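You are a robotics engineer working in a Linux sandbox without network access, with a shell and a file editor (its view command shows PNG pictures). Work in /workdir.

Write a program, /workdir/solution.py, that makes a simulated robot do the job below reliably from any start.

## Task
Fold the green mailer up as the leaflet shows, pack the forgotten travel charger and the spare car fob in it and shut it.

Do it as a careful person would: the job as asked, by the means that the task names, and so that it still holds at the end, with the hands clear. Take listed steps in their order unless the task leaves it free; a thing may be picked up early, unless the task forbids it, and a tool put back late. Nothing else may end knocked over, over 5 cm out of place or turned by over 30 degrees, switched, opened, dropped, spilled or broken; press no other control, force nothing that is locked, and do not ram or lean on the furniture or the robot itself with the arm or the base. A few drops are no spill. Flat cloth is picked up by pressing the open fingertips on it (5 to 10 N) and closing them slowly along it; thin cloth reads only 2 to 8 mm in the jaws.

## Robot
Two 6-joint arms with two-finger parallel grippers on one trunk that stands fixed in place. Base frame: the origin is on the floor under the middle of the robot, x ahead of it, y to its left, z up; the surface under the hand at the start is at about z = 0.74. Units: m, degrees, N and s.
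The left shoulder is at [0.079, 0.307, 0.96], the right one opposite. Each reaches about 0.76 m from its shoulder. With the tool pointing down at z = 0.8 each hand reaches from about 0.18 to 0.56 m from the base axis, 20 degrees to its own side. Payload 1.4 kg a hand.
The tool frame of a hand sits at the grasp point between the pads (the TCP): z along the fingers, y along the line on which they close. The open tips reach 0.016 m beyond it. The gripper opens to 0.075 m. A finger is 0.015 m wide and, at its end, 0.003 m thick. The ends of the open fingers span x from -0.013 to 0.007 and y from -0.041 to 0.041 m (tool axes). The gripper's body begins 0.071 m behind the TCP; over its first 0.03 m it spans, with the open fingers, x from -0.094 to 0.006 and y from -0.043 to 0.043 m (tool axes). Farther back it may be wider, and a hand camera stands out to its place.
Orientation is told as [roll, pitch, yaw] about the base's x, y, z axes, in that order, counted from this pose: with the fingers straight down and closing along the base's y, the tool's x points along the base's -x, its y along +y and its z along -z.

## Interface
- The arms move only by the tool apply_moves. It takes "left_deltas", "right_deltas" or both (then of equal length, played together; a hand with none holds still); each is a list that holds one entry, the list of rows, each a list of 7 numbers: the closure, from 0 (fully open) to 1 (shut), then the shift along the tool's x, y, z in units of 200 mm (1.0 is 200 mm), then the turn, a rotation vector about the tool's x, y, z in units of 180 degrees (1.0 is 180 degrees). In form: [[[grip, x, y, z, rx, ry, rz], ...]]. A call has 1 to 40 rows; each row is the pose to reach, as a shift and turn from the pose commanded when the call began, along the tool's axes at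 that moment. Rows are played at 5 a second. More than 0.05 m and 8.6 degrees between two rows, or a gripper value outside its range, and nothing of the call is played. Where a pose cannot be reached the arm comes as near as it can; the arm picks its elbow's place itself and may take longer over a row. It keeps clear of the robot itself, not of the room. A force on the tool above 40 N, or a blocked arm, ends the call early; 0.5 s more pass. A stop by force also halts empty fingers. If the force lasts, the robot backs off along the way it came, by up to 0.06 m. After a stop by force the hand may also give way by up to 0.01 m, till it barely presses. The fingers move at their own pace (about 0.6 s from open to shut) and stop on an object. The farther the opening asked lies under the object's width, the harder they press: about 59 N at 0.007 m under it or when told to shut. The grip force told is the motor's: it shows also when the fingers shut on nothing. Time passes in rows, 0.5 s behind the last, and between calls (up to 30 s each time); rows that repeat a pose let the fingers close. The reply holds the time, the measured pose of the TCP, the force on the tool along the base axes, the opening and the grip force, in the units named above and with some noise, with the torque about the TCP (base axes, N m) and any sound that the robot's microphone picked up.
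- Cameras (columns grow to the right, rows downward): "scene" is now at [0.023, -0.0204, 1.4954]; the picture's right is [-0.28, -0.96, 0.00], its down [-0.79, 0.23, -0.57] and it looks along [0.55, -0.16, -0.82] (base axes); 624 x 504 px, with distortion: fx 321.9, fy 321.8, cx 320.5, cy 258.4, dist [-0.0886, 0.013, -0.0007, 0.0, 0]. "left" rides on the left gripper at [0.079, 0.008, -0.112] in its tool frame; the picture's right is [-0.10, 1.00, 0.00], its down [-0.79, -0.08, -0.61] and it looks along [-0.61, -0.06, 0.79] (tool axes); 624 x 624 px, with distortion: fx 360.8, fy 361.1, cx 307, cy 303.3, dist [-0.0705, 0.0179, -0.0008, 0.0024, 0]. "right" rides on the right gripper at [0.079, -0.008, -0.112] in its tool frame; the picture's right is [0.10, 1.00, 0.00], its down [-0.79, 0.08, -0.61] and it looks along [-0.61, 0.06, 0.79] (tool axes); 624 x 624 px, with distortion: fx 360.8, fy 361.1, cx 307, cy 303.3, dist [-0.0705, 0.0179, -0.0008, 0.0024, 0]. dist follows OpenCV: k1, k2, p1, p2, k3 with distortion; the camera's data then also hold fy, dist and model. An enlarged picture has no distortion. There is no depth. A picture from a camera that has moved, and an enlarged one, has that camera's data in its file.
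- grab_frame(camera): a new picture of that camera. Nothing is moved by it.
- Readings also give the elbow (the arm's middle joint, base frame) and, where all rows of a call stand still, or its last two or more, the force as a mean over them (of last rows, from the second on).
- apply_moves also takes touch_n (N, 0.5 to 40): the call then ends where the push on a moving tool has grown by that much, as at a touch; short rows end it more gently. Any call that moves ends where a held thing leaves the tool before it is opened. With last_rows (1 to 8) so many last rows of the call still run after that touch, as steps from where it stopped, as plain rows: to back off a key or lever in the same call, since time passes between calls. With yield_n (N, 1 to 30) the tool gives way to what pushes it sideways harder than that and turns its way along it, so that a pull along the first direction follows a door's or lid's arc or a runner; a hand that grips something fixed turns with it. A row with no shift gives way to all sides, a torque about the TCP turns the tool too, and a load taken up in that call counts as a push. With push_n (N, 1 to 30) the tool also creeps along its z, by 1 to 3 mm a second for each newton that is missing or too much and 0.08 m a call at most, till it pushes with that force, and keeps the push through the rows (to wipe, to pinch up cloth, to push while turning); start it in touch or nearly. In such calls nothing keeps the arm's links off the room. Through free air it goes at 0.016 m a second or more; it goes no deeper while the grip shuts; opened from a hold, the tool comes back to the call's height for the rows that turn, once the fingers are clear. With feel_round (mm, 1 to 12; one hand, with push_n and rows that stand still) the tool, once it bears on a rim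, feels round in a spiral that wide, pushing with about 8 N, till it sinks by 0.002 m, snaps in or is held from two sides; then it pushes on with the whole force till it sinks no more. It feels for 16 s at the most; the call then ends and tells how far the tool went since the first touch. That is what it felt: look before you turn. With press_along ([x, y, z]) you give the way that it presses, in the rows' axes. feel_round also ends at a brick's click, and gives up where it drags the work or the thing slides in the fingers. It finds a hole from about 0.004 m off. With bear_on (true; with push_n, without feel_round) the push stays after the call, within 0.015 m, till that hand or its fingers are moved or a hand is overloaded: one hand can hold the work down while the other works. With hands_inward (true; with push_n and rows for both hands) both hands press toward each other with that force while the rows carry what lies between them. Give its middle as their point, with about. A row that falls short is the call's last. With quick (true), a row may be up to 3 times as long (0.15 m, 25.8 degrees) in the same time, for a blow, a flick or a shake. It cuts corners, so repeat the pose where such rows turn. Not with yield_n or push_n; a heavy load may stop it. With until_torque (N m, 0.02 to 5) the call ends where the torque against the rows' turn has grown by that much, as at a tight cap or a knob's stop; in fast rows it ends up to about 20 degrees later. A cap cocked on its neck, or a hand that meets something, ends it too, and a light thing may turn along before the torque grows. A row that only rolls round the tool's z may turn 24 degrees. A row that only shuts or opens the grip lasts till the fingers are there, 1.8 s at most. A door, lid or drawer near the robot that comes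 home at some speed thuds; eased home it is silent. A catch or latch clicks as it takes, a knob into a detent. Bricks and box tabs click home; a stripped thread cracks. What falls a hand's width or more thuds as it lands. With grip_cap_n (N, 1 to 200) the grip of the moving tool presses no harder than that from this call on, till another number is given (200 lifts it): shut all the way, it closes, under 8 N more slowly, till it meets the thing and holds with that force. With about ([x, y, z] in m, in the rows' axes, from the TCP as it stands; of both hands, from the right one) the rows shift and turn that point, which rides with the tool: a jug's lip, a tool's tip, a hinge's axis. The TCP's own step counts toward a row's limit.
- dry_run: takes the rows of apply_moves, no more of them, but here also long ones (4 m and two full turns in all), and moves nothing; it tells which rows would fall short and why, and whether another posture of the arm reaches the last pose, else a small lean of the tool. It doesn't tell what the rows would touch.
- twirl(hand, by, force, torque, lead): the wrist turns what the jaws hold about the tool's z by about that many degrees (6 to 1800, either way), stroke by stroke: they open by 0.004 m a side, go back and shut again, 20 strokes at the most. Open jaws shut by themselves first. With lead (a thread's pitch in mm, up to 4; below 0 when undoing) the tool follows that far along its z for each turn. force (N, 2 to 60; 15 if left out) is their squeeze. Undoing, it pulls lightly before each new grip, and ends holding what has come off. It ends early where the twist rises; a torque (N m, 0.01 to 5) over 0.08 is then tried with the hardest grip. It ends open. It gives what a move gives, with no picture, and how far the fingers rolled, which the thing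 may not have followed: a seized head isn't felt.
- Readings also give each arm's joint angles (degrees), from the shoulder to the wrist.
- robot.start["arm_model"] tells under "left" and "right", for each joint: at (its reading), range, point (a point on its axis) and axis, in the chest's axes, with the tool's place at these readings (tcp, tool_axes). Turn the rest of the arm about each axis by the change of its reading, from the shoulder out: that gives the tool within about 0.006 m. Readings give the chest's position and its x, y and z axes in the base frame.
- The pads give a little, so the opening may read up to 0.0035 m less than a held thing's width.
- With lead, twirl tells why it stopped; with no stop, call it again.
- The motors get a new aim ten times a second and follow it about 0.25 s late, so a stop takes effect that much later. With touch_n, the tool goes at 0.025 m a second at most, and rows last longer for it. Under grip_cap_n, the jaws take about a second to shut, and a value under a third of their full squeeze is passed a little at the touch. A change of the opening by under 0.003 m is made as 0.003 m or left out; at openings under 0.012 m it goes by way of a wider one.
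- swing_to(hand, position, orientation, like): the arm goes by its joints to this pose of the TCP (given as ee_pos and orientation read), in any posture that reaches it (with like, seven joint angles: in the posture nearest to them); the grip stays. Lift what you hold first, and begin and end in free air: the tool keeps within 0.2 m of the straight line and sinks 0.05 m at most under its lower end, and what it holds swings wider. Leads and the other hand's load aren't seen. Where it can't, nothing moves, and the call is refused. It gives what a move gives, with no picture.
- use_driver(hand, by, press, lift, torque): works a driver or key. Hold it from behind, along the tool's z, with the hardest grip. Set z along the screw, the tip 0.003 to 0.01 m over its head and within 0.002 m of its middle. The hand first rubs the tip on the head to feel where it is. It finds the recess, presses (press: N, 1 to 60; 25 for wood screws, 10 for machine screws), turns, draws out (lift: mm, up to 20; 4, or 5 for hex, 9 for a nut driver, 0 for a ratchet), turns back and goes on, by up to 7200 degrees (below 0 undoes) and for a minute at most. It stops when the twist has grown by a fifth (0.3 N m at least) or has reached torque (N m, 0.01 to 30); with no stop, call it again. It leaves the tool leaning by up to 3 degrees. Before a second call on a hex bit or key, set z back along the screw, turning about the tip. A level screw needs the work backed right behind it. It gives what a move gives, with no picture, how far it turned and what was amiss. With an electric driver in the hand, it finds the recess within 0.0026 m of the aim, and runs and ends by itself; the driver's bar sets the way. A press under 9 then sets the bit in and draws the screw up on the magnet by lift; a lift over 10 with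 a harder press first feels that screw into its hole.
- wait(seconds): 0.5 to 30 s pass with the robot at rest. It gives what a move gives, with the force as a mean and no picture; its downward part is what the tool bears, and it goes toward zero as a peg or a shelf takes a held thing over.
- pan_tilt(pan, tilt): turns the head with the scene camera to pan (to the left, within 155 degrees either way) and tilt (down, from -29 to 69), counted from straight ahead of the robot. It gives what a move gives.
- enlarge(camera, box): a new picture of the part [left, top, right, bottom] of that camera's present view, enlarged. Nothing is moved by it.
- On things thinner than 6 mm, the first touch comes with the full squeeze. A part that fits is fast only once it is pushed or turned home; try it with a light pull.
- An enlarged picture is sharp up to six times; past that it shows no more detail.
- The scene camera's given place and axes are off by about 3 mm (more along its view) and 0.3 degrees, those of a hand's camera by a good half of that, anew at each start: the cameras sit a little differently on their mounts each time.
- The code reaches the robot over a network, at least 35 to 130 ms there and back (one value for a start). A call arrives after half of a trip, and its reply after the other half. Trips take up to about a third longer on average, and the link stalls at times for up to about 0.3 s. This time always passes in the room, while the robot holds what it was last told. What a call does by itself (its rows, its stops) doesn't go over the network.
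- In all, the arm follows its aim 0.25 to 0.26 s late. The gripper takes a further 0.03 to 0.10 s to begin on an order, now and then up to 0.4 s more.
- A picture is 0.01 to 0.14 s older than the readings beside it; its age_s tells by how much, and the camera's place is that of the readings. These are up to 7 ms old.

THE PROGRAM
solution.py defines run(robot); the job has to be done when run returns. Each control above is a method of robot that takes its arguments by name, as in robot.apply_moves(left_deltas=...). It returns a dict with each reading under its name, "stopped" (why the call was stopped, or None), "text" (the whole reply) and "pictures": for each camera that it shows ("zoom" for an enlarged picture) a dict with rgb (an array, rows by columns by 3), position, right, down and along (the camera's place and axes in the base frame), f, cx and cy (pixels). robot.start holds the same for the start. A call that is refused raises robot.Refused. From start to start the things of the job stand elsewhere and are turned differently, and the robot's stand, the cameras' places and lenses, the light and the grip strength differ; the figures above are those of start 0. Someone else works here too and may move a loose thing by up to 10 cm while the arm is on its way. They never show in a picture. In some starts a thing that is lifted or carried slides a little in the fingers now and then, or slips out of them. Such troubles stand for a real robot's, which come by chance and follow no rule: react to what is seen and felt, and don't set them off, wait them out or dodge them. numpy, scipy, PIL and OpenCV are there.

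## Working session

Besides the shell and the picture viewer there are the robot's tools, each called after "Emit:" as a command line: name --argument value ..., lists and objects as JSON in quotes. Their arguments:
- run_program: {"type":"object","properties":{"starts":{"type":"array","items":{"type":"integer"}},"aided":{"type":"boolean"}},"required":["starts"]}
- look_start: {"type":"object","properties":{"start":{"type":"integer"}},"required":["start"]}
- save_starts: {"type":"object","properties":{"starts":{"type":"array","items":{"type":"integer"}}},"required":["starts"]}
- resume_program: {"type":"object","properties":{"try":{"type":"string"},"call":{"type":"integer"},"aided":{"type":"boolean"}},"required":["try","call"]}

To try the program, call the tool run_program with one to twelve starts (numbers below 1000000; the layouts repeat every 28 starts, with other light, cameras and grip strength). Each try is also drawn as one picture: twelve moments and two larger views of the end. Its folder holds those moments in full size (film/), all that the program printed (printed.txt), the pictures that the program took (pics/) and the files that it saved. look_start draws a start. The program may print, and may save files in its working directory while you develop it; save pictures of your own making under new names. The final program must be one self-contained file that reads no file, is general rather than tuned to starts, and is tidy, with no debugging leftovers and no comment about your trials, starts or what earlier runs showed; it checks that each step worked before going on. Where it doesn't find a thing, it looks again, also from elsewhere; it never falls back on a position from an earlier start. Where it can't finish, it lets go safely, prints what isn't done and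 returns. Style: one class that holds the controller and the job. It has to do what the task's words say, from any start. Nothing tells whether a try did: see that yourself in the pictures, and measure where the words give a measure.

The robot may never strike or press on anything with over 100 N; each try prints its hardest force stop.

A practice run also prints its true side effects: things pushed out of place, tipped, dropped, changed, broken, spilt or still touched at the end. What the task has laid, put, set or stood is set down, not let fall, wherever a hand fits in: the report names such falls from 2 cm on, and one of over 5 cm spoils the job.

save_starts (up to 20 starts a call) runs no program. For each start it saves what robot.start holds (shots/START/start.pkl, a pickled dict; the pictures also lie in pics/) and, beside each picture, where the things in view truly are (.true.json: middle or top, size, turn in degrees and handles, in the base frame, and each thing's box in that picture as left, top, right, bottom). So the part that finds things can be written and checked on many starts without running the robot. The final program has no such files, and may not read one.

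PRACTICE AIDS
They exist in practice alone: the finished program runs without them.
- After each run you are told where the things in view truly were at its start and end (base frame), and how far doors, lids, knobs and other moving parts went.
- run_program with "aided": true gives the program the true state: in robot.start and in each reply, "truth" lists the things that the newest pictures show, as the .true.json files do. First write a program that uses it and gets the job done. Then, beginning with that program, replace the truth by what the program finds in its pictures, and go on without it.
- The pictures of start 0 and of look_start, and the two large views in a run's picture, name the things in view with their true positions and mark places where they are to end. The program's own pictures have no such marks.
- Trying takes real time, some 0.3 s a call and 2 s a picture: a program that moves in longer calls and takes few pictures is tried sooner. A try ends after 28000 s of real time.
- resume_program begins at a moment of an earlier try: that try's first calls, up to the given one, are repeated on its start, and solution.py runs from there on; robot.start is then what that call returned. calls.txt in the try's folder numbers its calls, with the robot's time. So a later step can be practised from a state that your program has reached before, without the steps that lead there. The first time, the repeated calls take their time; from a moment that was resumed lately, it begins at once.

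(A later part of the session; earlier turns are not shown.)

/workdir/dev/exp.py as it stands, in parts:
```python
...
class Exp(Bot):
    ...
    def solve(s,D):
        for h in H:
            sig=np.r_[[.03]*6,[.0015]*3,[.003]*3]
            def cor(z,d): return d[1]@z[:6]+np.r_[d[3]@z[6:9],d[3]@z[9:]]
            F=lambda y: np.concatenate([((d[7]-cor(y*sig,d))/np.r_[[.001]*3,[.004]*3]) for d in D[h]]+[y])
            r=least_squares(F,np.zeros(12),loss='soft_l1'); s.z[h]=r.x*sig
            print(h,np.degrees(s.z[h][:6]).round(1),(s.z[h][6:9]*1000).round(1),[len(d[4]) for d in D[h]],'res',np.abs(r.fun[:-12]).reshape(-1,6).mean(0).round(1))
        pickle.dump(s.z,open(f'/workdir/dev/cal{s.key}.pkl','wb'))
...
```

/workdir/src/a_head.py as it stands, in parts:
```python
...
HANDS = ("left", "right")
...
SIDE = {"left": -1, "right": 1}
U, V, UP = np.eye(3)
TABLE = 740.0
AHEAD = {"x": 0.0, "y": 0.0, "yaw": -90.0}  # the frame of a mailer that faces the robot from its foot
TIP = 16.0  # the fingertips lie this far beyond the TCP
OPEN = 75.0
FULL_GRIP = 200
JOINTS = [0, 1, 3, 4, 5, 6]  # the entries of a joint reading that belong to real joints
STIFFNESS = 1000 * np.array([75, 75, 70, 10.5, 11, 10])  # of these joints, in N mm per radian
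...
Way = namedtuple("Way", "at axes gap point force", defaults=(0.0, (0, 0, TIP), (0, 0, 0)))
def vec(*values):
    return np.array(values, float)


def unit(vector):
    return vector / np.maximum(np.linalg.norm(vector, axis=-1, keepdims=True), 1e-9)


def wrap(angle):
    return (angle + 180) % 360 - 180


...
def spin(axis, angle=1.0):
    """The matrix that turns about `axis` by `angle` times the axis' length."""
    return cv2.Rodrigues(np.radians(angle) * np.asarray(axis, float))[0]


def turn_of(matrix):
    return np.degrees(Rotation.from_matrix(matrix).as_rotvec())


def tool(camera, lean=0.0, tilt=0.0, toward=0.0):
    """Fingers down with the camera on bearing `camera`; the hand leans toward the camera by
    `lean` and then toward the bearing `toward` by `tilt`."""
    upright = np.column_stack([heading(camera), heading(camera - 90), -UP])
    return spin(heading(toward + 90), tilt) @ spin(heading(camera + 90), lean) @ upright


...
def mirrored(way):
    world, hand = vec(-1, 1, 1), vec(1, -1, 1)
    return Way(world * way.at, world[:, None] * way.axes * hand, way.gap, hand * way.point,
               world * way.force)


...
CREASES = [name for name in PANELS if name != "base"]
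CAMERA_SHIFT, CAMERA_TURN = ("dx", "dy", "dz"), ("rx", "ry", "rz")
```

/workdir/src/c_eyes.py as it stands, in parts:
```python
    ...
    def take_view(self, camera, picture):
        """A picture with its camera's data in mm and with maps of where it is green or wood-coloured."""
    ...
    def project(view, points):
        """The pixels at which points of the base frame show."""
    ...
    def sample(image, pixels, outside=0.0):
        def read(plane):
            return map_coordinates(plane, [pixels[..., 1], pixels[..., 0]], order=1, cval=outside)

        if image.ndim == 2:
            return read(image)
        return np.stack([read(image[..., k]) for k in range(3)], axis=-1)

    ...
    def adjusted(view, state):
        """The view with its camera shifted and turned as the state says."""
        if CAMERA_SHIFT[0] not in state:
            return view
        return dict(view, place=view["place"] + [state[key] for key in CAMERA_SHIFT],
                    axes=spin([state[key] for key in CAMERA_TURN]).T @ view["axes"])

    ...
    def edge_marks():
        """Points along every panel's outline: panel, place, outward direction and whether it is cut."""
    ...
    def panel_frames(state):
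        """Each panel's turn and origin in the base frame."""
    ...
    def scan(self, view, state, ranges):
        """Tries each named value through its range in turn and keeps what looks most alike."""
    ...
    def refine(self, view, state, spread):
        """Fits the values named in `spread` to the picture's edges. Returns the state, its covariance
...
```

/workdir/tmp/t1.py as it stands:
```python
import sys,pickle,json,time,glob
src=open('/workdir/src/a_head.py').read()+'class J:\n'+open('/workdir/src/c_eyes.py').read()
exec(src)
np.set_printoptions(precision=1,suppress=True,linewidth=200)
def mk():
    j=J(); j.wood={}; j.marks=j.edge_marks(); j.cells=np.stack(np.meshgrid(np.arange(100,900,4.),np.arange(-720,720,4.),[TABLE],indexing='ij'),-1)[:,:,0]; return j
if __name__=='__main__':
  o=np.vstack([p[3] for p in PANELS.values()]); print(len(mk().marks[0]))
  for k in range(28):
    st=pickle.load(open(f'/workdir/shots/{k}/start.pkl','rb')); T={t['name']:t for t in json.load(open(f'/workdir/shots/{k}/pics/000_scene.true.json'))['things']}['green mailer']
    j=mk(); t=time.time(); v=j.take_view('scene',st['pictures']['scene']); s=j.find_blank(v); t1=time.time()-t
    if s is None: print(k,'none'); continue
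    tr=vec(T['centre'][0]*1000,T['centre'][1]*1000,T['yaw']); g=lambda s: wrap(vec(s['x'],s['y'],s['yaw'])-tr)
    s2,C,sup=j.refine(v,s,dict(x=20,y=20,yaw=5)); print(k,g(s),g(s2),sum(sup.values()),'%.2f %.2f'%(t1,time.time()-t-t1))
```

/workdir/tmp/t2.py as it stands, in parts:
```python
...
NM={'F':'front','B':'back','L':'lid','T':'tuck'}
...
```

View /workdir/tmp/a.png

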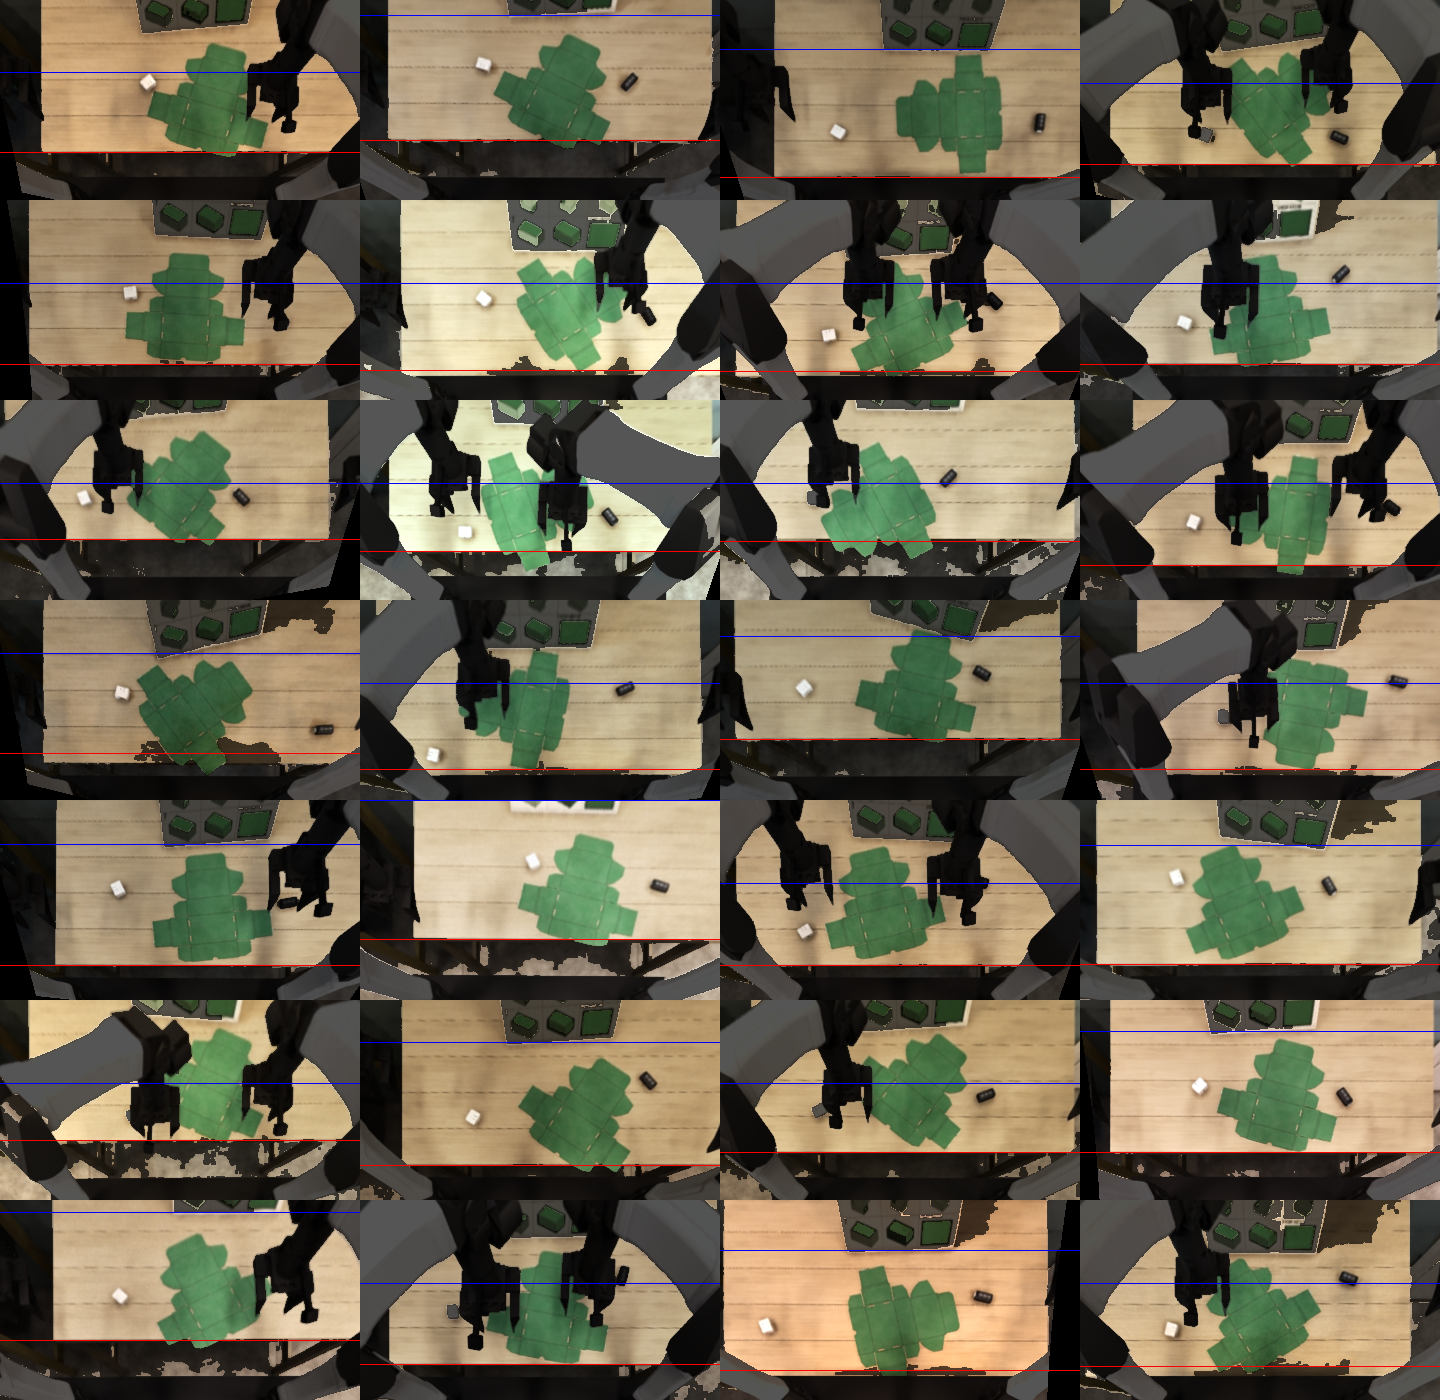

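```bash
cd /workdir/tmp; cat > t4.py <<'E'
from t2 import *
L=pickle.load(open('/workdir/runs/048_start26/log.pkl','rb')); j=mk(); j.take_view('scene',L[0]['r']['pictures']['scene'])
l=[l for l in L if l['name']=='enlarge'][-1]; v=j.take_view('scene',l['r']['pictures']['zoom']); s=dict.fromkeys(CREASES,0.); s.update({NM[k]:a for k,a in l['ang'].items()}); s.update(x=l['box'][0]*1000,y=l['box'][1]*1000+4,yaw=np.degrees(l['box'][2]))
s,_,_=j.refine(v,s,dict(x=10,y=10,yaw=3)); R,t=j.panel_frames(s)['lid']; us=np.arange(-85,85,.5); vs=np.arange(124,237,.5)
P=np.stack(np.meshgrid(us,vs,[-1.5],indexing='ij'),-1)[:,:,0]@R.T+t; g=j.sample(v['green'],j.project(v,P))<.5
print(us[g.mean(1)>.4][[0,-1]],[ (a,round(b,1)) for a,b in zip(vs[::4],g.mean(0)[::4])])
E
python3 t4.py
```

```text
[-57.  59.] [(np.float64(124.0), np.float64(0.3)), (np.float64(126.0), np.float64(0.0)), (np.float64(128.0), np.float64(0.0)), (np.float64(130.0), np.float64(0.0)), (np.float64(132.0), np.float64(0.1)), (np.float64(134.0), np.float64(0.6)), (np.float64(136.0), np.float64(0.6)), (np.float64(138.0), np.float64(0.5)), (np.float64(140.0), np.float64(0.0)), (np.float64(142.0), np.float64(0.0)), (np.float64(144.0), np.float64(0.0)), (np.float64(146.0), np.float64(0.7)), (np.float64(148.0), np.float64(0.7)), (np.float64(150.0), np.float64(0.7)), (np.float64(152.0), np.float64(0.7)), (np.float64(154.0), np.float64(0.7)), (np.float64(156.0), np.float64(0.7)), (np.float64(158.0), np.float64(0.7)), (np.float64(160.0), np.float64(0.7)), (np.float64(162.0), np.float64(0.7)), (np.float64(164.0), np.float64(0.7)), (np.float64(166.0), np.float64(0.7)), (np.float64(168.0), np.float64(0.7)), (np.float64(170.0), np.float64(0.7)), (np.float64(172.0), np.float64(0.7)), (np.float64(174.0), np.float64(0.7)), (np.float64(176.0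), np.float64(0.7)), (np.float64(178.0), np.float64(0.7)), (np.float64(180.0), np.float64(0.7)), (np.float64(182.0), np.float64(0.7)), (np.float64(184.0), np.float64(0.7)), (np.float64(186.0), np.float64(0.7)), (np.float64(188.0), np.float64(0.7)), (np.float64(190.0), np.float64(0.7)), (np.float64(192.0), np.float64(0.7)), (np.float64(194.0), np.float64(0.7)), (np.float64(196.0), np.float64(0.7)), (np.float64(198.0), np.float64(0.7)), (np.float64(200.0), np.float64(0.7)), (np.float64(202.0), np.float64(0.7)), (np.float64(204.0), np.float64(0.7)), (np.float64(206.0), np.float64(0.7)), (np.float64(208.0), np.float64(0.7)), (np.float64(210.0), np.float64(0.7)), (np.float64(212.0), np.float64(0.7)), (np.float64(214.0), np.float64(0.7)), (np.float64(216.0), np.float64(0.7)), (np.float64(218.0), np.float64(0.7)), (np.float64(220.0), np.float64(0.0)), (np.float64(222.0), np.float64(0.0)), (np.float64(224.0), np.float64(0.0)), (np.float64(226.0), np.float64(0.0)), (np.float64(228.0), np.float64(0.0)), (np.float64(230.0), np.float64(0.0)), (np.float64(232.0), np.float64(0.0)), (np.float64(234.0), np.float64(0.1)), (np.float64(236.0), np.float64(0.9))]
```

```bash
cd /workdir/src; cat > b_arms.py <<'E'
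class MailerJob:
    """The two-arm controller, the eyes and the steps of the job."""

    def __init__(self, robot):
        self.robot = robot
        self.reading = robot.start
        self.arms = {hand: self.arm_model(robot.start, hand) for hand in HANDS}
        self.command = {hand: (*self.read_pose(hand), OPEN) for hand in HANDS}
        self.posture = {hand: self.arms[hand]["at"] for hand in HANDS}
        self.errors = {hand: np.zeros(15) for hand in HANDS}  # joints, stand, camera shift and turn
        self.sightings = {hand: [] for hand in HANDS}
        self.holds = {}  # hand -> (what it pinches, the waypoint of the pinch)
        self.clicks = 0
        self.wood = {}
        self.marks = self.edge_marks()
        grid = np.meshgrid(np.arange(100, 900, 4.0), np.arange(-720, 720, 4.0), indexing="ij")
        self.cells = np.dstack([*grid, np.full_like(grid[0], TABLE)])
        self.overview = self.room = self.front_edge = self.back_limit = None
        self.mailer = self.goal = None
        self.support = {}
        self.items = {}
        self.latched = set()

    # ------------------------------------------------------------------ arms

    def call(self, name, **arguments):
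        try:
            reply = getattr(self.robot, name)(**arguments)
        except self.robot.Refused as refusal:
            raise RuntimeError(f"{name} was refused: {refusal}") from None
        if "left_ee_pos" in reply:
            self.reading = reply
        for line in reply.get("text", "").splitlines():
            if line.startswith("heard"):
                self.clicks += line.count("click")
        return reply

    @staticmethod
    def arm_model(start, hand):
        model = start["arm_model"][hand]
        chest_axes, chest = np.array(start["chest axes"]), vec(*start["chest position"])
        limits = np.array(model["range"], float)[JOINTS]
        limits[2, 1] -= 7  # a fully folded elbow brings the forearm onto the upper arm
        return {
            "at": np.array(model["at"])[JOINTS],
            "limits": limits,
            "points": 1000 * (np.array(model["point"])[JOINTS] @ chest_axes + chest),
            "axes": unit(np.array(model["axis"])[JOINTS] @ chest_axes),
            "tcp": 1000 * (model["tcp"] @ chest_axes + chest),
            "tool": Rotation.from_matrix((model["tool_axes"] @ chest_axes).T).as_matrix(),
        }

    def forward(self, hand, joints):
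        """The TCP, the tool's axes and the Jacobian (per radian) at these joint angles."""
        arm = self.arms[hand]
        turn, shift, points, axes = np.eye(3), np.zeros(3), [], []
        for point, axis, change in zip(arm["points"], arm["axes"], joints - arm["at"]):
            points.append(turn @ point + shift)
            axes.append(turn @ axis)
            step = spin(axis, change)
            shift, turn = shift + turn @ (point - step @ point), turn @ step
        tcp = turn @ arm["tcp"] + shift
        return tcp, turn @ arm["tool"], np.hstack([np.cross(axes, tcp - np.array(points)), axes]).T

    def inverse(self, hand, tcp, axes):
        """Joint angles for a pose, and how many degrees they keep from their limits (below 0: out of reach)."""
        weights = vec(1, 1, 1, 200, 200, 200)
        limits = self.arms[hand]["limits"]
        for joints in (self.posture[hand], vec(0, 30, 85, 40, 90, 0)):
            for _ in range(40):
                reached, reached_axes, jacobian = self.forward(hand, joints)
                miss = weights * np.r_[tcp - reached, np.radians(turn_of(axes @ reached_axes.T))]
                if np.linalg.norm(miss) < 0.02:
                    break
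                jacobian = weights[:, None] * jacobian
                step = np.degrees(np.linalg.solve(jacobian.T @ jacobian + 10 * np.eye(6), jacobian.T @ miss))
                joints = joints + step * min(1, 20 / np.abs(step).max())
            margin = min((joints - limits[:, 0]).min(), (limits[:, 1] - joints).min())
            if np.linalg.norm(miss) < 1 and margin > -10:
                return joints, margin
        return joints, -99

    def read_pose(self, hand):
        axes = Rotation.from_euler("xyz", self.reading[f"{hand}_orientation"], degrees=True).as_matrix()
        return 1000 * vec(*self.reading[f"{hand}_ee_pos"]), axes * (-1, 1, -1)

    def read_joints(self, hand):
        return self.inverse(hand, *self.read_pose(hand))[0]

    def width(self, hand):
        return 1000 * self.reading[f"{hand}_grip_width"]

    def site(self):
        """The mailer's frame, turned by quarter turns so that v points away from the robot."""
        return dict(self.mailer, yaw=(self.mailer["yaw"] + 45) % 90 - 135)

    def placed(self, hand, way, frame=None):
        """A waypoint of a frame (the site's if none is given), told in the frame AHEAD."""
        frame = frame or self.site()
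        turn = spin(UP, SIDE[hand] * wrap(frame["yaw"] + 90))
        return way._replace(at=turn @ way.at + (-SIDE[hand] * frame["y"], frame["x"], 0),
                            axes=turn @ way.axes, force=turn @ way.force)

    def plan(self, hand, way):
        """The joint angles to ask for so that the soft arm truly gets to a waypoint of the frame AHEAD
        and pushes as told there, and their margin to the limits."""
        way, to_base = mirrored(way) if hand == "left" else way, spin(UP, -90)
        axes, force = to_base @ way.axes, to_base @ way.force
        lever, errors = axes @ way.point, self.errors[hand]
        joints, margin = self.inverse(hand, to_base @ way.at + TABLE * UP - lever - errors[6:9], axes)
        torques = self.forward(hand, joints)[2].T @ np.r_[force, np.cross(lever, force)]
        joints = joints - errors[:6] + np.degrees(torques / STIFFNESS)
        limits = self.arms[hand]["limits"]
        return joints, margin if margin == -99 else min((joints - limits[:, 0]).min(),
                                                        (limits[:, 1] - joints).min())

    def where(self, hand, point=(0, 0, TIP), frame=None):
        """The waypoint at which the hand truly is."""
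        errors, to_ahead = self.errors[hand], spin(UP, 90)
        tcp, axes, _ = self.forward(hand, self.read_joints(hand) + errors[:6])
        point = vec(*point) * (1, SIDE[hand], 1)
        way = Way(to_ahead @ (tcp + errors[6:9] + axes @ point - TABLE * UP), to_ahead @ axes,
                  self.command[hand][2], point)
        way = mirrored(way) if hand == "left" else way
        origin = self.placed(hand, Way(np.zeros(3), np.eye(3)), frame)
        return way._replace(at=(way.at - origin.at) @ origin.axes, axes=origin.axes.T @ way.axes)

    def move(self, paths, speed=180, frame=None, squeeze=FULL_GRIP, glide=False):
        """Runs the hands' paths together, waypoint for waypoint. The jaws go to each waypoint's gap at
        once, or on the way there with `glide`."""
        goals = {}
        for hand, path in paths.items():
            goals[hand] = []
            for way in path + path[-1:] * (max(map(len, paths.values())) - len(path)):
                joints, margin = self.plan(hand, self.placed(hand, way, frame))
                if margin < 0:
                    raise RuntimeError(f"the {hand} hand cannot reach a place on its path")
                self.posture[hand] = joints
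                goals[hand].append((*self.forward(hand, joints)[:2], way.gap))
        self.play(goals, speed, squeeze, glide)

    def play(self, goals, speed, squeeze=FULL_GRIP, glide=False):
        """Cuts the way through commanded poses (TCP, axes, gap) into rows and plays them."""
        rows = {hand: [self.command[hand]] for hand in goals}
        for leg in zip(*goals.values()):
            starts = [rows[hand][-1] for hand in goals]
            turns = [turn_of(start[1].T @ goal[1]) for start, goal in zip(starts, leg)]
            count = int(np.ceil(max(1, *(np.linalg.norm(turn) / 8 for turn in turns),
                                    *(5 * np.linalg.norm(goal[0] - start[0]) / speed
                                      for start, goal in zip(starts, leg)))))
            for hand, start, goal, turn in zip(goals, starts, leg, turns):
                rows[hand] += [(start[0] + share * (goal[0] - start[0]), start[1] @ spin(turn, share),
                                start[2] + (share if glide else 1) * (goal[2] - start[2]))
                               for share in np.arange(1, count + 1) / count]
        for first in range(1, len(next(iter(rows.values()))), 40):
            arguments = {}
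            for hand in goals:
                origin, axes, _ = self.command[hand]
                part = rows[hand][first:first + 40]
                arguments[f"{hand}_deltas"] = [[
                    np.r_[np.clip(1 - gap / OPEN, 0, 1), (tcp - origin) @ axes / 200,
                          turn_of(axes.T @ turn) / 180].tolist() for tcp, turn, gap in part]]
            reply = self.call("apply_moves", grip_cap_n=squeeze, **arguments)
            cut_short = reply["stopped"] or ("out of reach" in reply["text"] and "a pose was out of reach")
            for hand in goals:
                last = rows[hand][first:first + 40][-1]
                self.command[hand] = (*self.read_pose(hand), last[2]) if cut_short else last
            if cut_short:
                raise RuntimeError(f"a move was cut short: {cut_short}")

    def wait(self, seconds):
        self.call("wait", seconds=seconds)

    def feel_table(self, hand, way):
        """Takes the height at which a fingertip bears on the table as that waypoint's true height."""
        self.errors[hand][8] -= np.clip(self.where(hand, way.point).at[2] - way.at[2], -6, 6)

    def stand_by(self, *hands, camera=0):
        """Brings hands that are in free air beside the mailer, out of the camera's way."""
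        way = Way(vec(270, 375, 175), tool(camera, 30 + camera / 4.5))
        self.move({hand: [way] for hand in hands or HANDS}, 230, AHEAD)

    def rest(self):
        """Brings both hands from free air to the sides, so that the whole table is in view."""
        self.move(dict.fromkeys(HANDS, [REST]), 230, AHEAD)

    def settle(self, hand):
        """Swings a hand to its rest, which also makes the commanded pose known exactly."""
        joints = self.posture[hand] = self.plan(hand, REST)[0]
        tcp, axes, _ = self.forward(hand, joints)
        orientation = Rotation.from_matrix(axes * (-1, 1, -1)).as_euler("xyz", degrees=True)
        self.call("swing_to", hand=hand, position=(tcp / 1000).tolist(), orientation=orientation.tolist(),
                  like=np.insert(joints, 2, 0).tolist())
        self.command[hand] = (tcp, axes, self.command[hand][2])

    def withdraw(self):
        """Lets go and takes both hands, from wherever they are, back to their rest."""
        self.holds = {}
        for hand in HANDS:
            tcp, axes = self.read_pose(hand)
            holding = self.command[hand][2] < self.width(hand) - 1
            gap = min(OPEN, self.width(hand) + 25) if holding else self.width(hand)
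            back = tcp - 70 * axes[:, 2]
            high = vec(min(back[0], 430), back[1], max(back[2], TABLE + (275 if abs(back[1]) < 190 else 130)))
            aside = vec(high[0], -SIDE[hand] * max(280, -SIDE[hand] * high[1]), high[2])
            legs = [[(tcp, axes, self.command[hand][2])] * 2 + [(tcp, axes, gap)] * 3 + [(back, axes, gap)],
                    [(high, axes, gap)], [(aside, axes, gap)]]
            for leg in legs if abs(tcp[1]) < 440 or tcp[2] < TABLE + 150 else []:
                try:
                    self.play({hand: leg}, 150)
                except RuntimeError as trouble:
                    print(f"while drawing back, {trouble}")
            self.settle(hand)

    # ------------------------------------------------------------------ calibration

    def true_camera(self, hand, errors, joints, mount):
        """Place and axes (as rows) of a hand's camera, given its nominal mount in the tool's frame."""
        tcp, axes, _ = self.forward(hand, joints + errors[:6])
        return (tcp + errors[6:9] + axes @ (mount[0] + errors[9:12]),
                mount[1] @ (axes @ spin(errors[12:])).T)

    def hand_view(self, hand):
        """A picture of a hand's camera with the place that it truly has, as far as that is known."""
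        picture = self.call("grab_frame", camera=hand)["pictures"][hand]
        tcp, axes = self.read_pose(hand)
        joints = self.read_joints(hand)
        mount = ((1000 * vec(*picture["position"]) - tcp) @ axes,
                 np.array([picture["right"], picture["down"], picture["along"]]) @ axes)
        place, rows = self.true_camera(hand, self.errors[hand], joints, mount)
        picture = dict(picture, position=place / 1000, right=rows[0], down=rows[1], along=rows[2])
        return dict(self.take_view(hand, picture), joints=joints, mount=mount)

    def sight_blank(self, hand):
        """Works out from the flat mailer where a hand's camera is, and notes that."""
        view = self.hand_view(hand)
        state = {**self.mailer, **dict.fromkeys(CAMERA_SHIFT + CAMERA_TURN, 0.0)}
        if len(self.sightings[hand]) < 3:
            state = self.scan(view, state, {**dict.fromkeys(CAMERA_TURN, (-10, 10)),
                                            **dict.fromkeys(CAMERA_SHIFT, (-25, 25))})
        spread = {**dict.fromkeys(CAMERA_SHIFT, 20), **dict.fromkeys(CAMERA_TURN, 6)}
        for _ in range(2):
            state, covariance, support = self.refine(view, state, spread)
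        if sum(support.values()) > 60:
            seen = self.adjusted(view, state)
            noise = covariance + np.diag(np.repeat([1.2, 0.3], 3) ** 2)
            self.sightings[hand].append((view["joints"], view["mount"], seen["place"], seen["axes"],
                                         np.linalg.inv(np.linalg.cholesky(noise))))

    def fit_errors(self, hand):
        """Fits the arm's errors to all sightings. Returns each sighting's misfit in units of its noise."""
        spread = np.repeat([2.0, 2.0, 6.0, 1.5, 0.2], 3)

        def misses(scaled):
            parts = []
            for joints, mount, place, axes, weight in self.sightings[hand]:
                model_place, model_axes = self.true_camera(hand, scaled * spread, joints, mount)
                parts.append(weight @ np.r_[place - model_place, turn_of(axes.T @ model_axes)])
            return np.concatenate(parts + [scaled])

        fit = least_squares(misses, self.errors[hand] / spread, loss="soft_l1", f_scale=2)
        self.errors[hand] = fit.x * spread
        return np.sqrt(np.mean(fit.fun[:-15].reshape(-1, 6) ** 2, axis=1))

    def calibrate(self, poses):
        """Shows the flat mailer to both hand cameras from these poses and learns the arms' errors."""
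        frame = dict(AHEAD, y=np.clip(self.mailer["y"], -90, 50))
        for u, v, z, *attitude in poses:
            self.move(dict.fromkeys(HANDS, [Way(vec(u, v, z), tool(*attitude))] * 3), 230, frame)
            for hand in HANDS:
                self.sight_blank(hand)
                if self.sightings[hand]:
                    self.fit_errors(hand)
        for hand in HANDS:
            if self.sightings[hand]:
                misfit = self.fit_errors(hand)
                self.sightings[hand] = [s for s, m in zip(self.sightings[hand], misfit) if m < 2.5]
            if len(self.sightings[hand]) < 4:
                raise RuntimeError(f"the {hand} hand's camera did not make out the mailer")
            self.fit_errors(hand)

E
python3 - <<'E'
s=open('a_head.py').read()
s=s.replace('''CAMERA_SHIFT, CAMERA_TURN = ("dx", "dy", "dz"), ("rx", "ry", "rz")
''','''CAMERA_SHIFT, CAMERA_TURN = ("dx", "dy", "dz"), ("rx", "ry", "rz")
REST = Way(vec(490, 290, 200), tool(-90))
''')
open('a_head.py','w').write(s)
E
grep -h -m3 -B1 -A1 "heard" -r /workdir/runs/04[01]_start26/calls.txt | head; python3 - <<'E'
import pickle
L=pickle.load(open('/workdir/runs/041_start26/log.pkl','rb'))
for l in L:
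    if 'click' in l['r'].get('text','') or l['r'].get('stopped'): print(repr(l['r']['text'][:300]),repr(l['r']['text'][-300:]), l['r'].keys())
print(L[0]['r'].keys(),L[0]['r']['text'][:300])
import glob
for f in sorted(glob.glob('/workdir/runs/*/log.pkl')):
    for l in pickle.load(open(f,'rb')):
        t=l['r'].get('text','')
        if 'reach' in t or 'would meet' in t or 'left the tool' in t: print(f[14:25],repr(t[:260]),l['r'].get('stopped')); break
E
```

```text
't: 227.4\nleft_ee_pos: [0.3884, 0.0787, 0.7759]\nleft_orientation: [2.9, -37.0, -5.4]\nleft_ft_force: [0.1, -0.2, 1.8]\nleft_torque: [0.03, -0.2, 0.01]\nleft_grip_width: 0.0086\nleft_grip_force: 55.5\nleft_joint angles: [40.4, 28.4, 0.0, 125.3, -3.9, 112.7, 29.7]\nleft_elbow: [0.171, 0.2059, 1.1921]\nright_e' "23.6, 0.0, 133.7, -8.4, 109.5, 34.4]\nright_elbow: [0.1591, -0.2231, 1.2019]\nright joints allow a turn about the tool's z of: [80.0, -160.0]\nchest position: [-0.0, 0.0, 0.96]\nchest axes: [[1.0, 0.0, 0.0003], [0.0, 1.0, -0.0001], [-0.0003, 0.0001, 1.0]]\nhead pan, tilt: [13.2, 67.4]\nheard: click, click" dict_keys(['stopped', 'text', 't', 'left_ee_pos', 'left_orientation', 'left_ft_force', 'left_torque', 'left_grip_width', 'left_grip_force', 'left_joint angles', 'left_elbow', 'right_ee_pos', 'right_orientation', 'right_ft_force', 'right_torque', 'right_grip_width', 'right_grip_force', 'right_joint angles', 'right_elbow', "right joints allow a turn about the tool's z of", 'chest position', 'chest axes', 'head pan, tilt', 'heard', 'truth', 'pictures'])
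't: 228.4\nleft_ee_pos: [0.3869, 0.0799, 0.774]\nleft_orientation: [3.3, -36.3, -5.7]\nleft_ft_force: [1.1, -1.0, 0.9]\nleft_torque: [0.0, -0.03, 0.03]\nleft_grip_width: 0.0374\nleft_grip_force: 0.0\nleft_joint angles: [40.3, 28.7, 0.0, 125.0, -3.2, 112.6, 29.7]\nleft_elbow: [0.1719, 0.205, 1.1922]\nright_ee_' '01, 0.96]\nchest axes: [[1.0, 0.0, 0.0], [0.0, 1.0, 0.0], [0.0, 0.0, 1.0]]\nhead pan, tilt: [13.2, 67.4]\nstops so far: 1, the hardest at 40 N\nstopped in row 2 (right hand): the force on the tool passed its limit at 40 N (the readings are from after the stop); the commanded pose is now the measured one' dict_keys(['stopped', 'text', 't', 'left_ee_pos', 'left_orientation', 'left_ft_force', 'left_torque', 'left_grip_width', 'left_grip_force', 'left_joint angles', 'left_elbow', 'right_ee_pos', 'right_orientation', 'right_ft_force', 'right_torque', 'right_grip_width', 'right_grip_force', 'right_joint angles', 'right_elbow', "left joints allow a turn about the tool's z of", "right joints allow a turn about the tool's z of", 'chest position', 'chest axes', 'head pan, tilt', 'stops so far', 'stopped in row 2 (right hand)', 'truth', 'pictures'])
dict_keys(['stopped', 'text', 'taken', 'truth', 'pictures']) taken
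004_start1/ 't: 25.9\nleft_ee_pos: [0.3488, 0.3012, 0.9491]\nleft_orientation: [0.1, 0.2, -0.1]\nleft_ft_force: [0.9, 0.0, 0.0]\nleft_torque: [-0.02, -0.05, -0.02]\nleft_grip_width: 0.075\nleft_grip_force: 0.1\nleft_joint angles: [-0.2, 13.8, 0.0, 96.2, 70.2, 90.1, -0.3]\nleft_elb' None
009_start4/ 't: 5.2\nleft_ee_pos: [0.4299, 0.054, 0.8023]\nleft_orientation: [-33.2, -5.4, -4.3]\nleft_ft_force: [0.7, 0.5, -1.3]\nleft_torque: [-0.02, 0.04, 0.02]\nleft_grip_width: 0.0\nleft_grip_force: 40.4\nleft_joint angles: [21.1, 43.9, 0.0, 92.0, 28.4, 59.9, 19.5]\nleft_elbo' None
018_start4/ 't: 3.5\nleft_ee_pos: [0.2889, 0.1041, 0.8284]\nleft_orientation: [10.5, -6.7, -77.3]\nleft_ft_force: [0.3, 1.2, 0.3]\nleft_torque: [-0.05, 0.02, -0.01]\nleft_grip_width: 0.0749\nleft_grip_force: 0.1\nleft_joint angles: [47.9, 14.5, 0.0, 124.9, 29.6, 95.9, -29.4]\nleft' None
019_start4/ 't: 3.6\nleft_ee_pos: [0.2897, 0.1124, 0.8281]\nleft_orientation: [10.2, -6.5, -77.2]\nleft_ft_force: [0.2, 1.7, 0.2]\nleft_torque: [-0.06, 0.01, -0.03]\nleft_grip_width: 0.0749\nleft_grip_force: 0.1\nleft_joint angles: [46.6, 13.7, 0.0, 126.0, 29.4, 95.5, -30.5]\nleft' None
022_start4/ 't: 12.3\nleft_ee_pos: [0.3858, 0.0238, 0.7681]\nleft_orientation: [5.0, -38.3, -97.6]\nleft_ft_force: [0.0, -0.7, 16.9]\nleft_torque: [-0.01, 0.12, 0.02]\nleft_grip_width: 0.0\nleft_grip_force: 39.9\nleft_joint angles: [32.9, 36.0, 0.0, 113.3, 7.1, 58.6, -56.3]\nleft_' None
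035_start26 't: 169.7\nleft_ee_pos: [0.3859, 0.0803, 0.8419]\nleft_orientation: [2.4, -25.1, -5.6]\nleft_ft_force: [1.8, -2.4, -0.7]\nleft_torque: [0.03, 0.0, 0.02]\nleft_grip_width: 0.0317\nleft_grip_force: 0.0\nleft_joint angles: [37.2, 23.0, 0.0, 109.8, 26.6, 104.9, 29.4]\nleft' stopped in row 5 (left hand): the held thing left the tool; the commanded pose is now the measured one
040_start26 't: 180.7\nleft_ee_pos: [0.3799, 0.0787, 0.7646]\nleft_orientation: [2.4, -35.0, -5.7]\nleft_ft_force: [1.2, -0.8, 18.6]\nleft_torque: [0.09, -0.21, -0.05]\nleft_grip_width: 0.0093\nleft_grip_force: 12.6\nleft_joint angles: [40.5, 29.8, 0.0, 125.8, -4.2, 111.2, 30.1]\n' None
042_start26 't: 259.7\nleft_ee_pos: [0.3773, 0.223, 0.9232]\nleft_orientation: [1.9, -28.8, -95.8]\nleft_ft_force: [-0.5, 0.1, -0.4]\nleft_torque: [0.0, 0.0, -0.01]\nleft_grip_width: 0.0515\nleft_grip_force: 0.0\nleft_joint angles: [6.3, 10.6, 0.0, 105.9, 61.0, 61.2, -88.3]\nleft_' stopped in row 12 (right hand): the held thing left the tool; the commanded pose is now the measured one
```

```bash
cd /workdir; ls; ls src dev tmp
```

```text
dev
pics
runs
shots
solution.py
src
start0
tmp
dev:
__pycache__
blank.py
cal26.pkl
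cal4.pkl
dry.pkl
exp.py
kin.py
lib.py
model.py
mont.py
prim.py

src:
a_head.py
b_arms.py
c_eyes.py

tmp:
a.png
blank.png
c1.py
d1.py
geo.py
leaf.png
m0.png
m1.png
m12.png
m24.png
mont.py
r1.py
rect.png
t1.py
t2.py
t3.py
t4.py
t5.py
t6.py
t7.py
w1.py
w2.py
w3.py
w4.py
w5.py
w6.py
w7.py
w8.py
```

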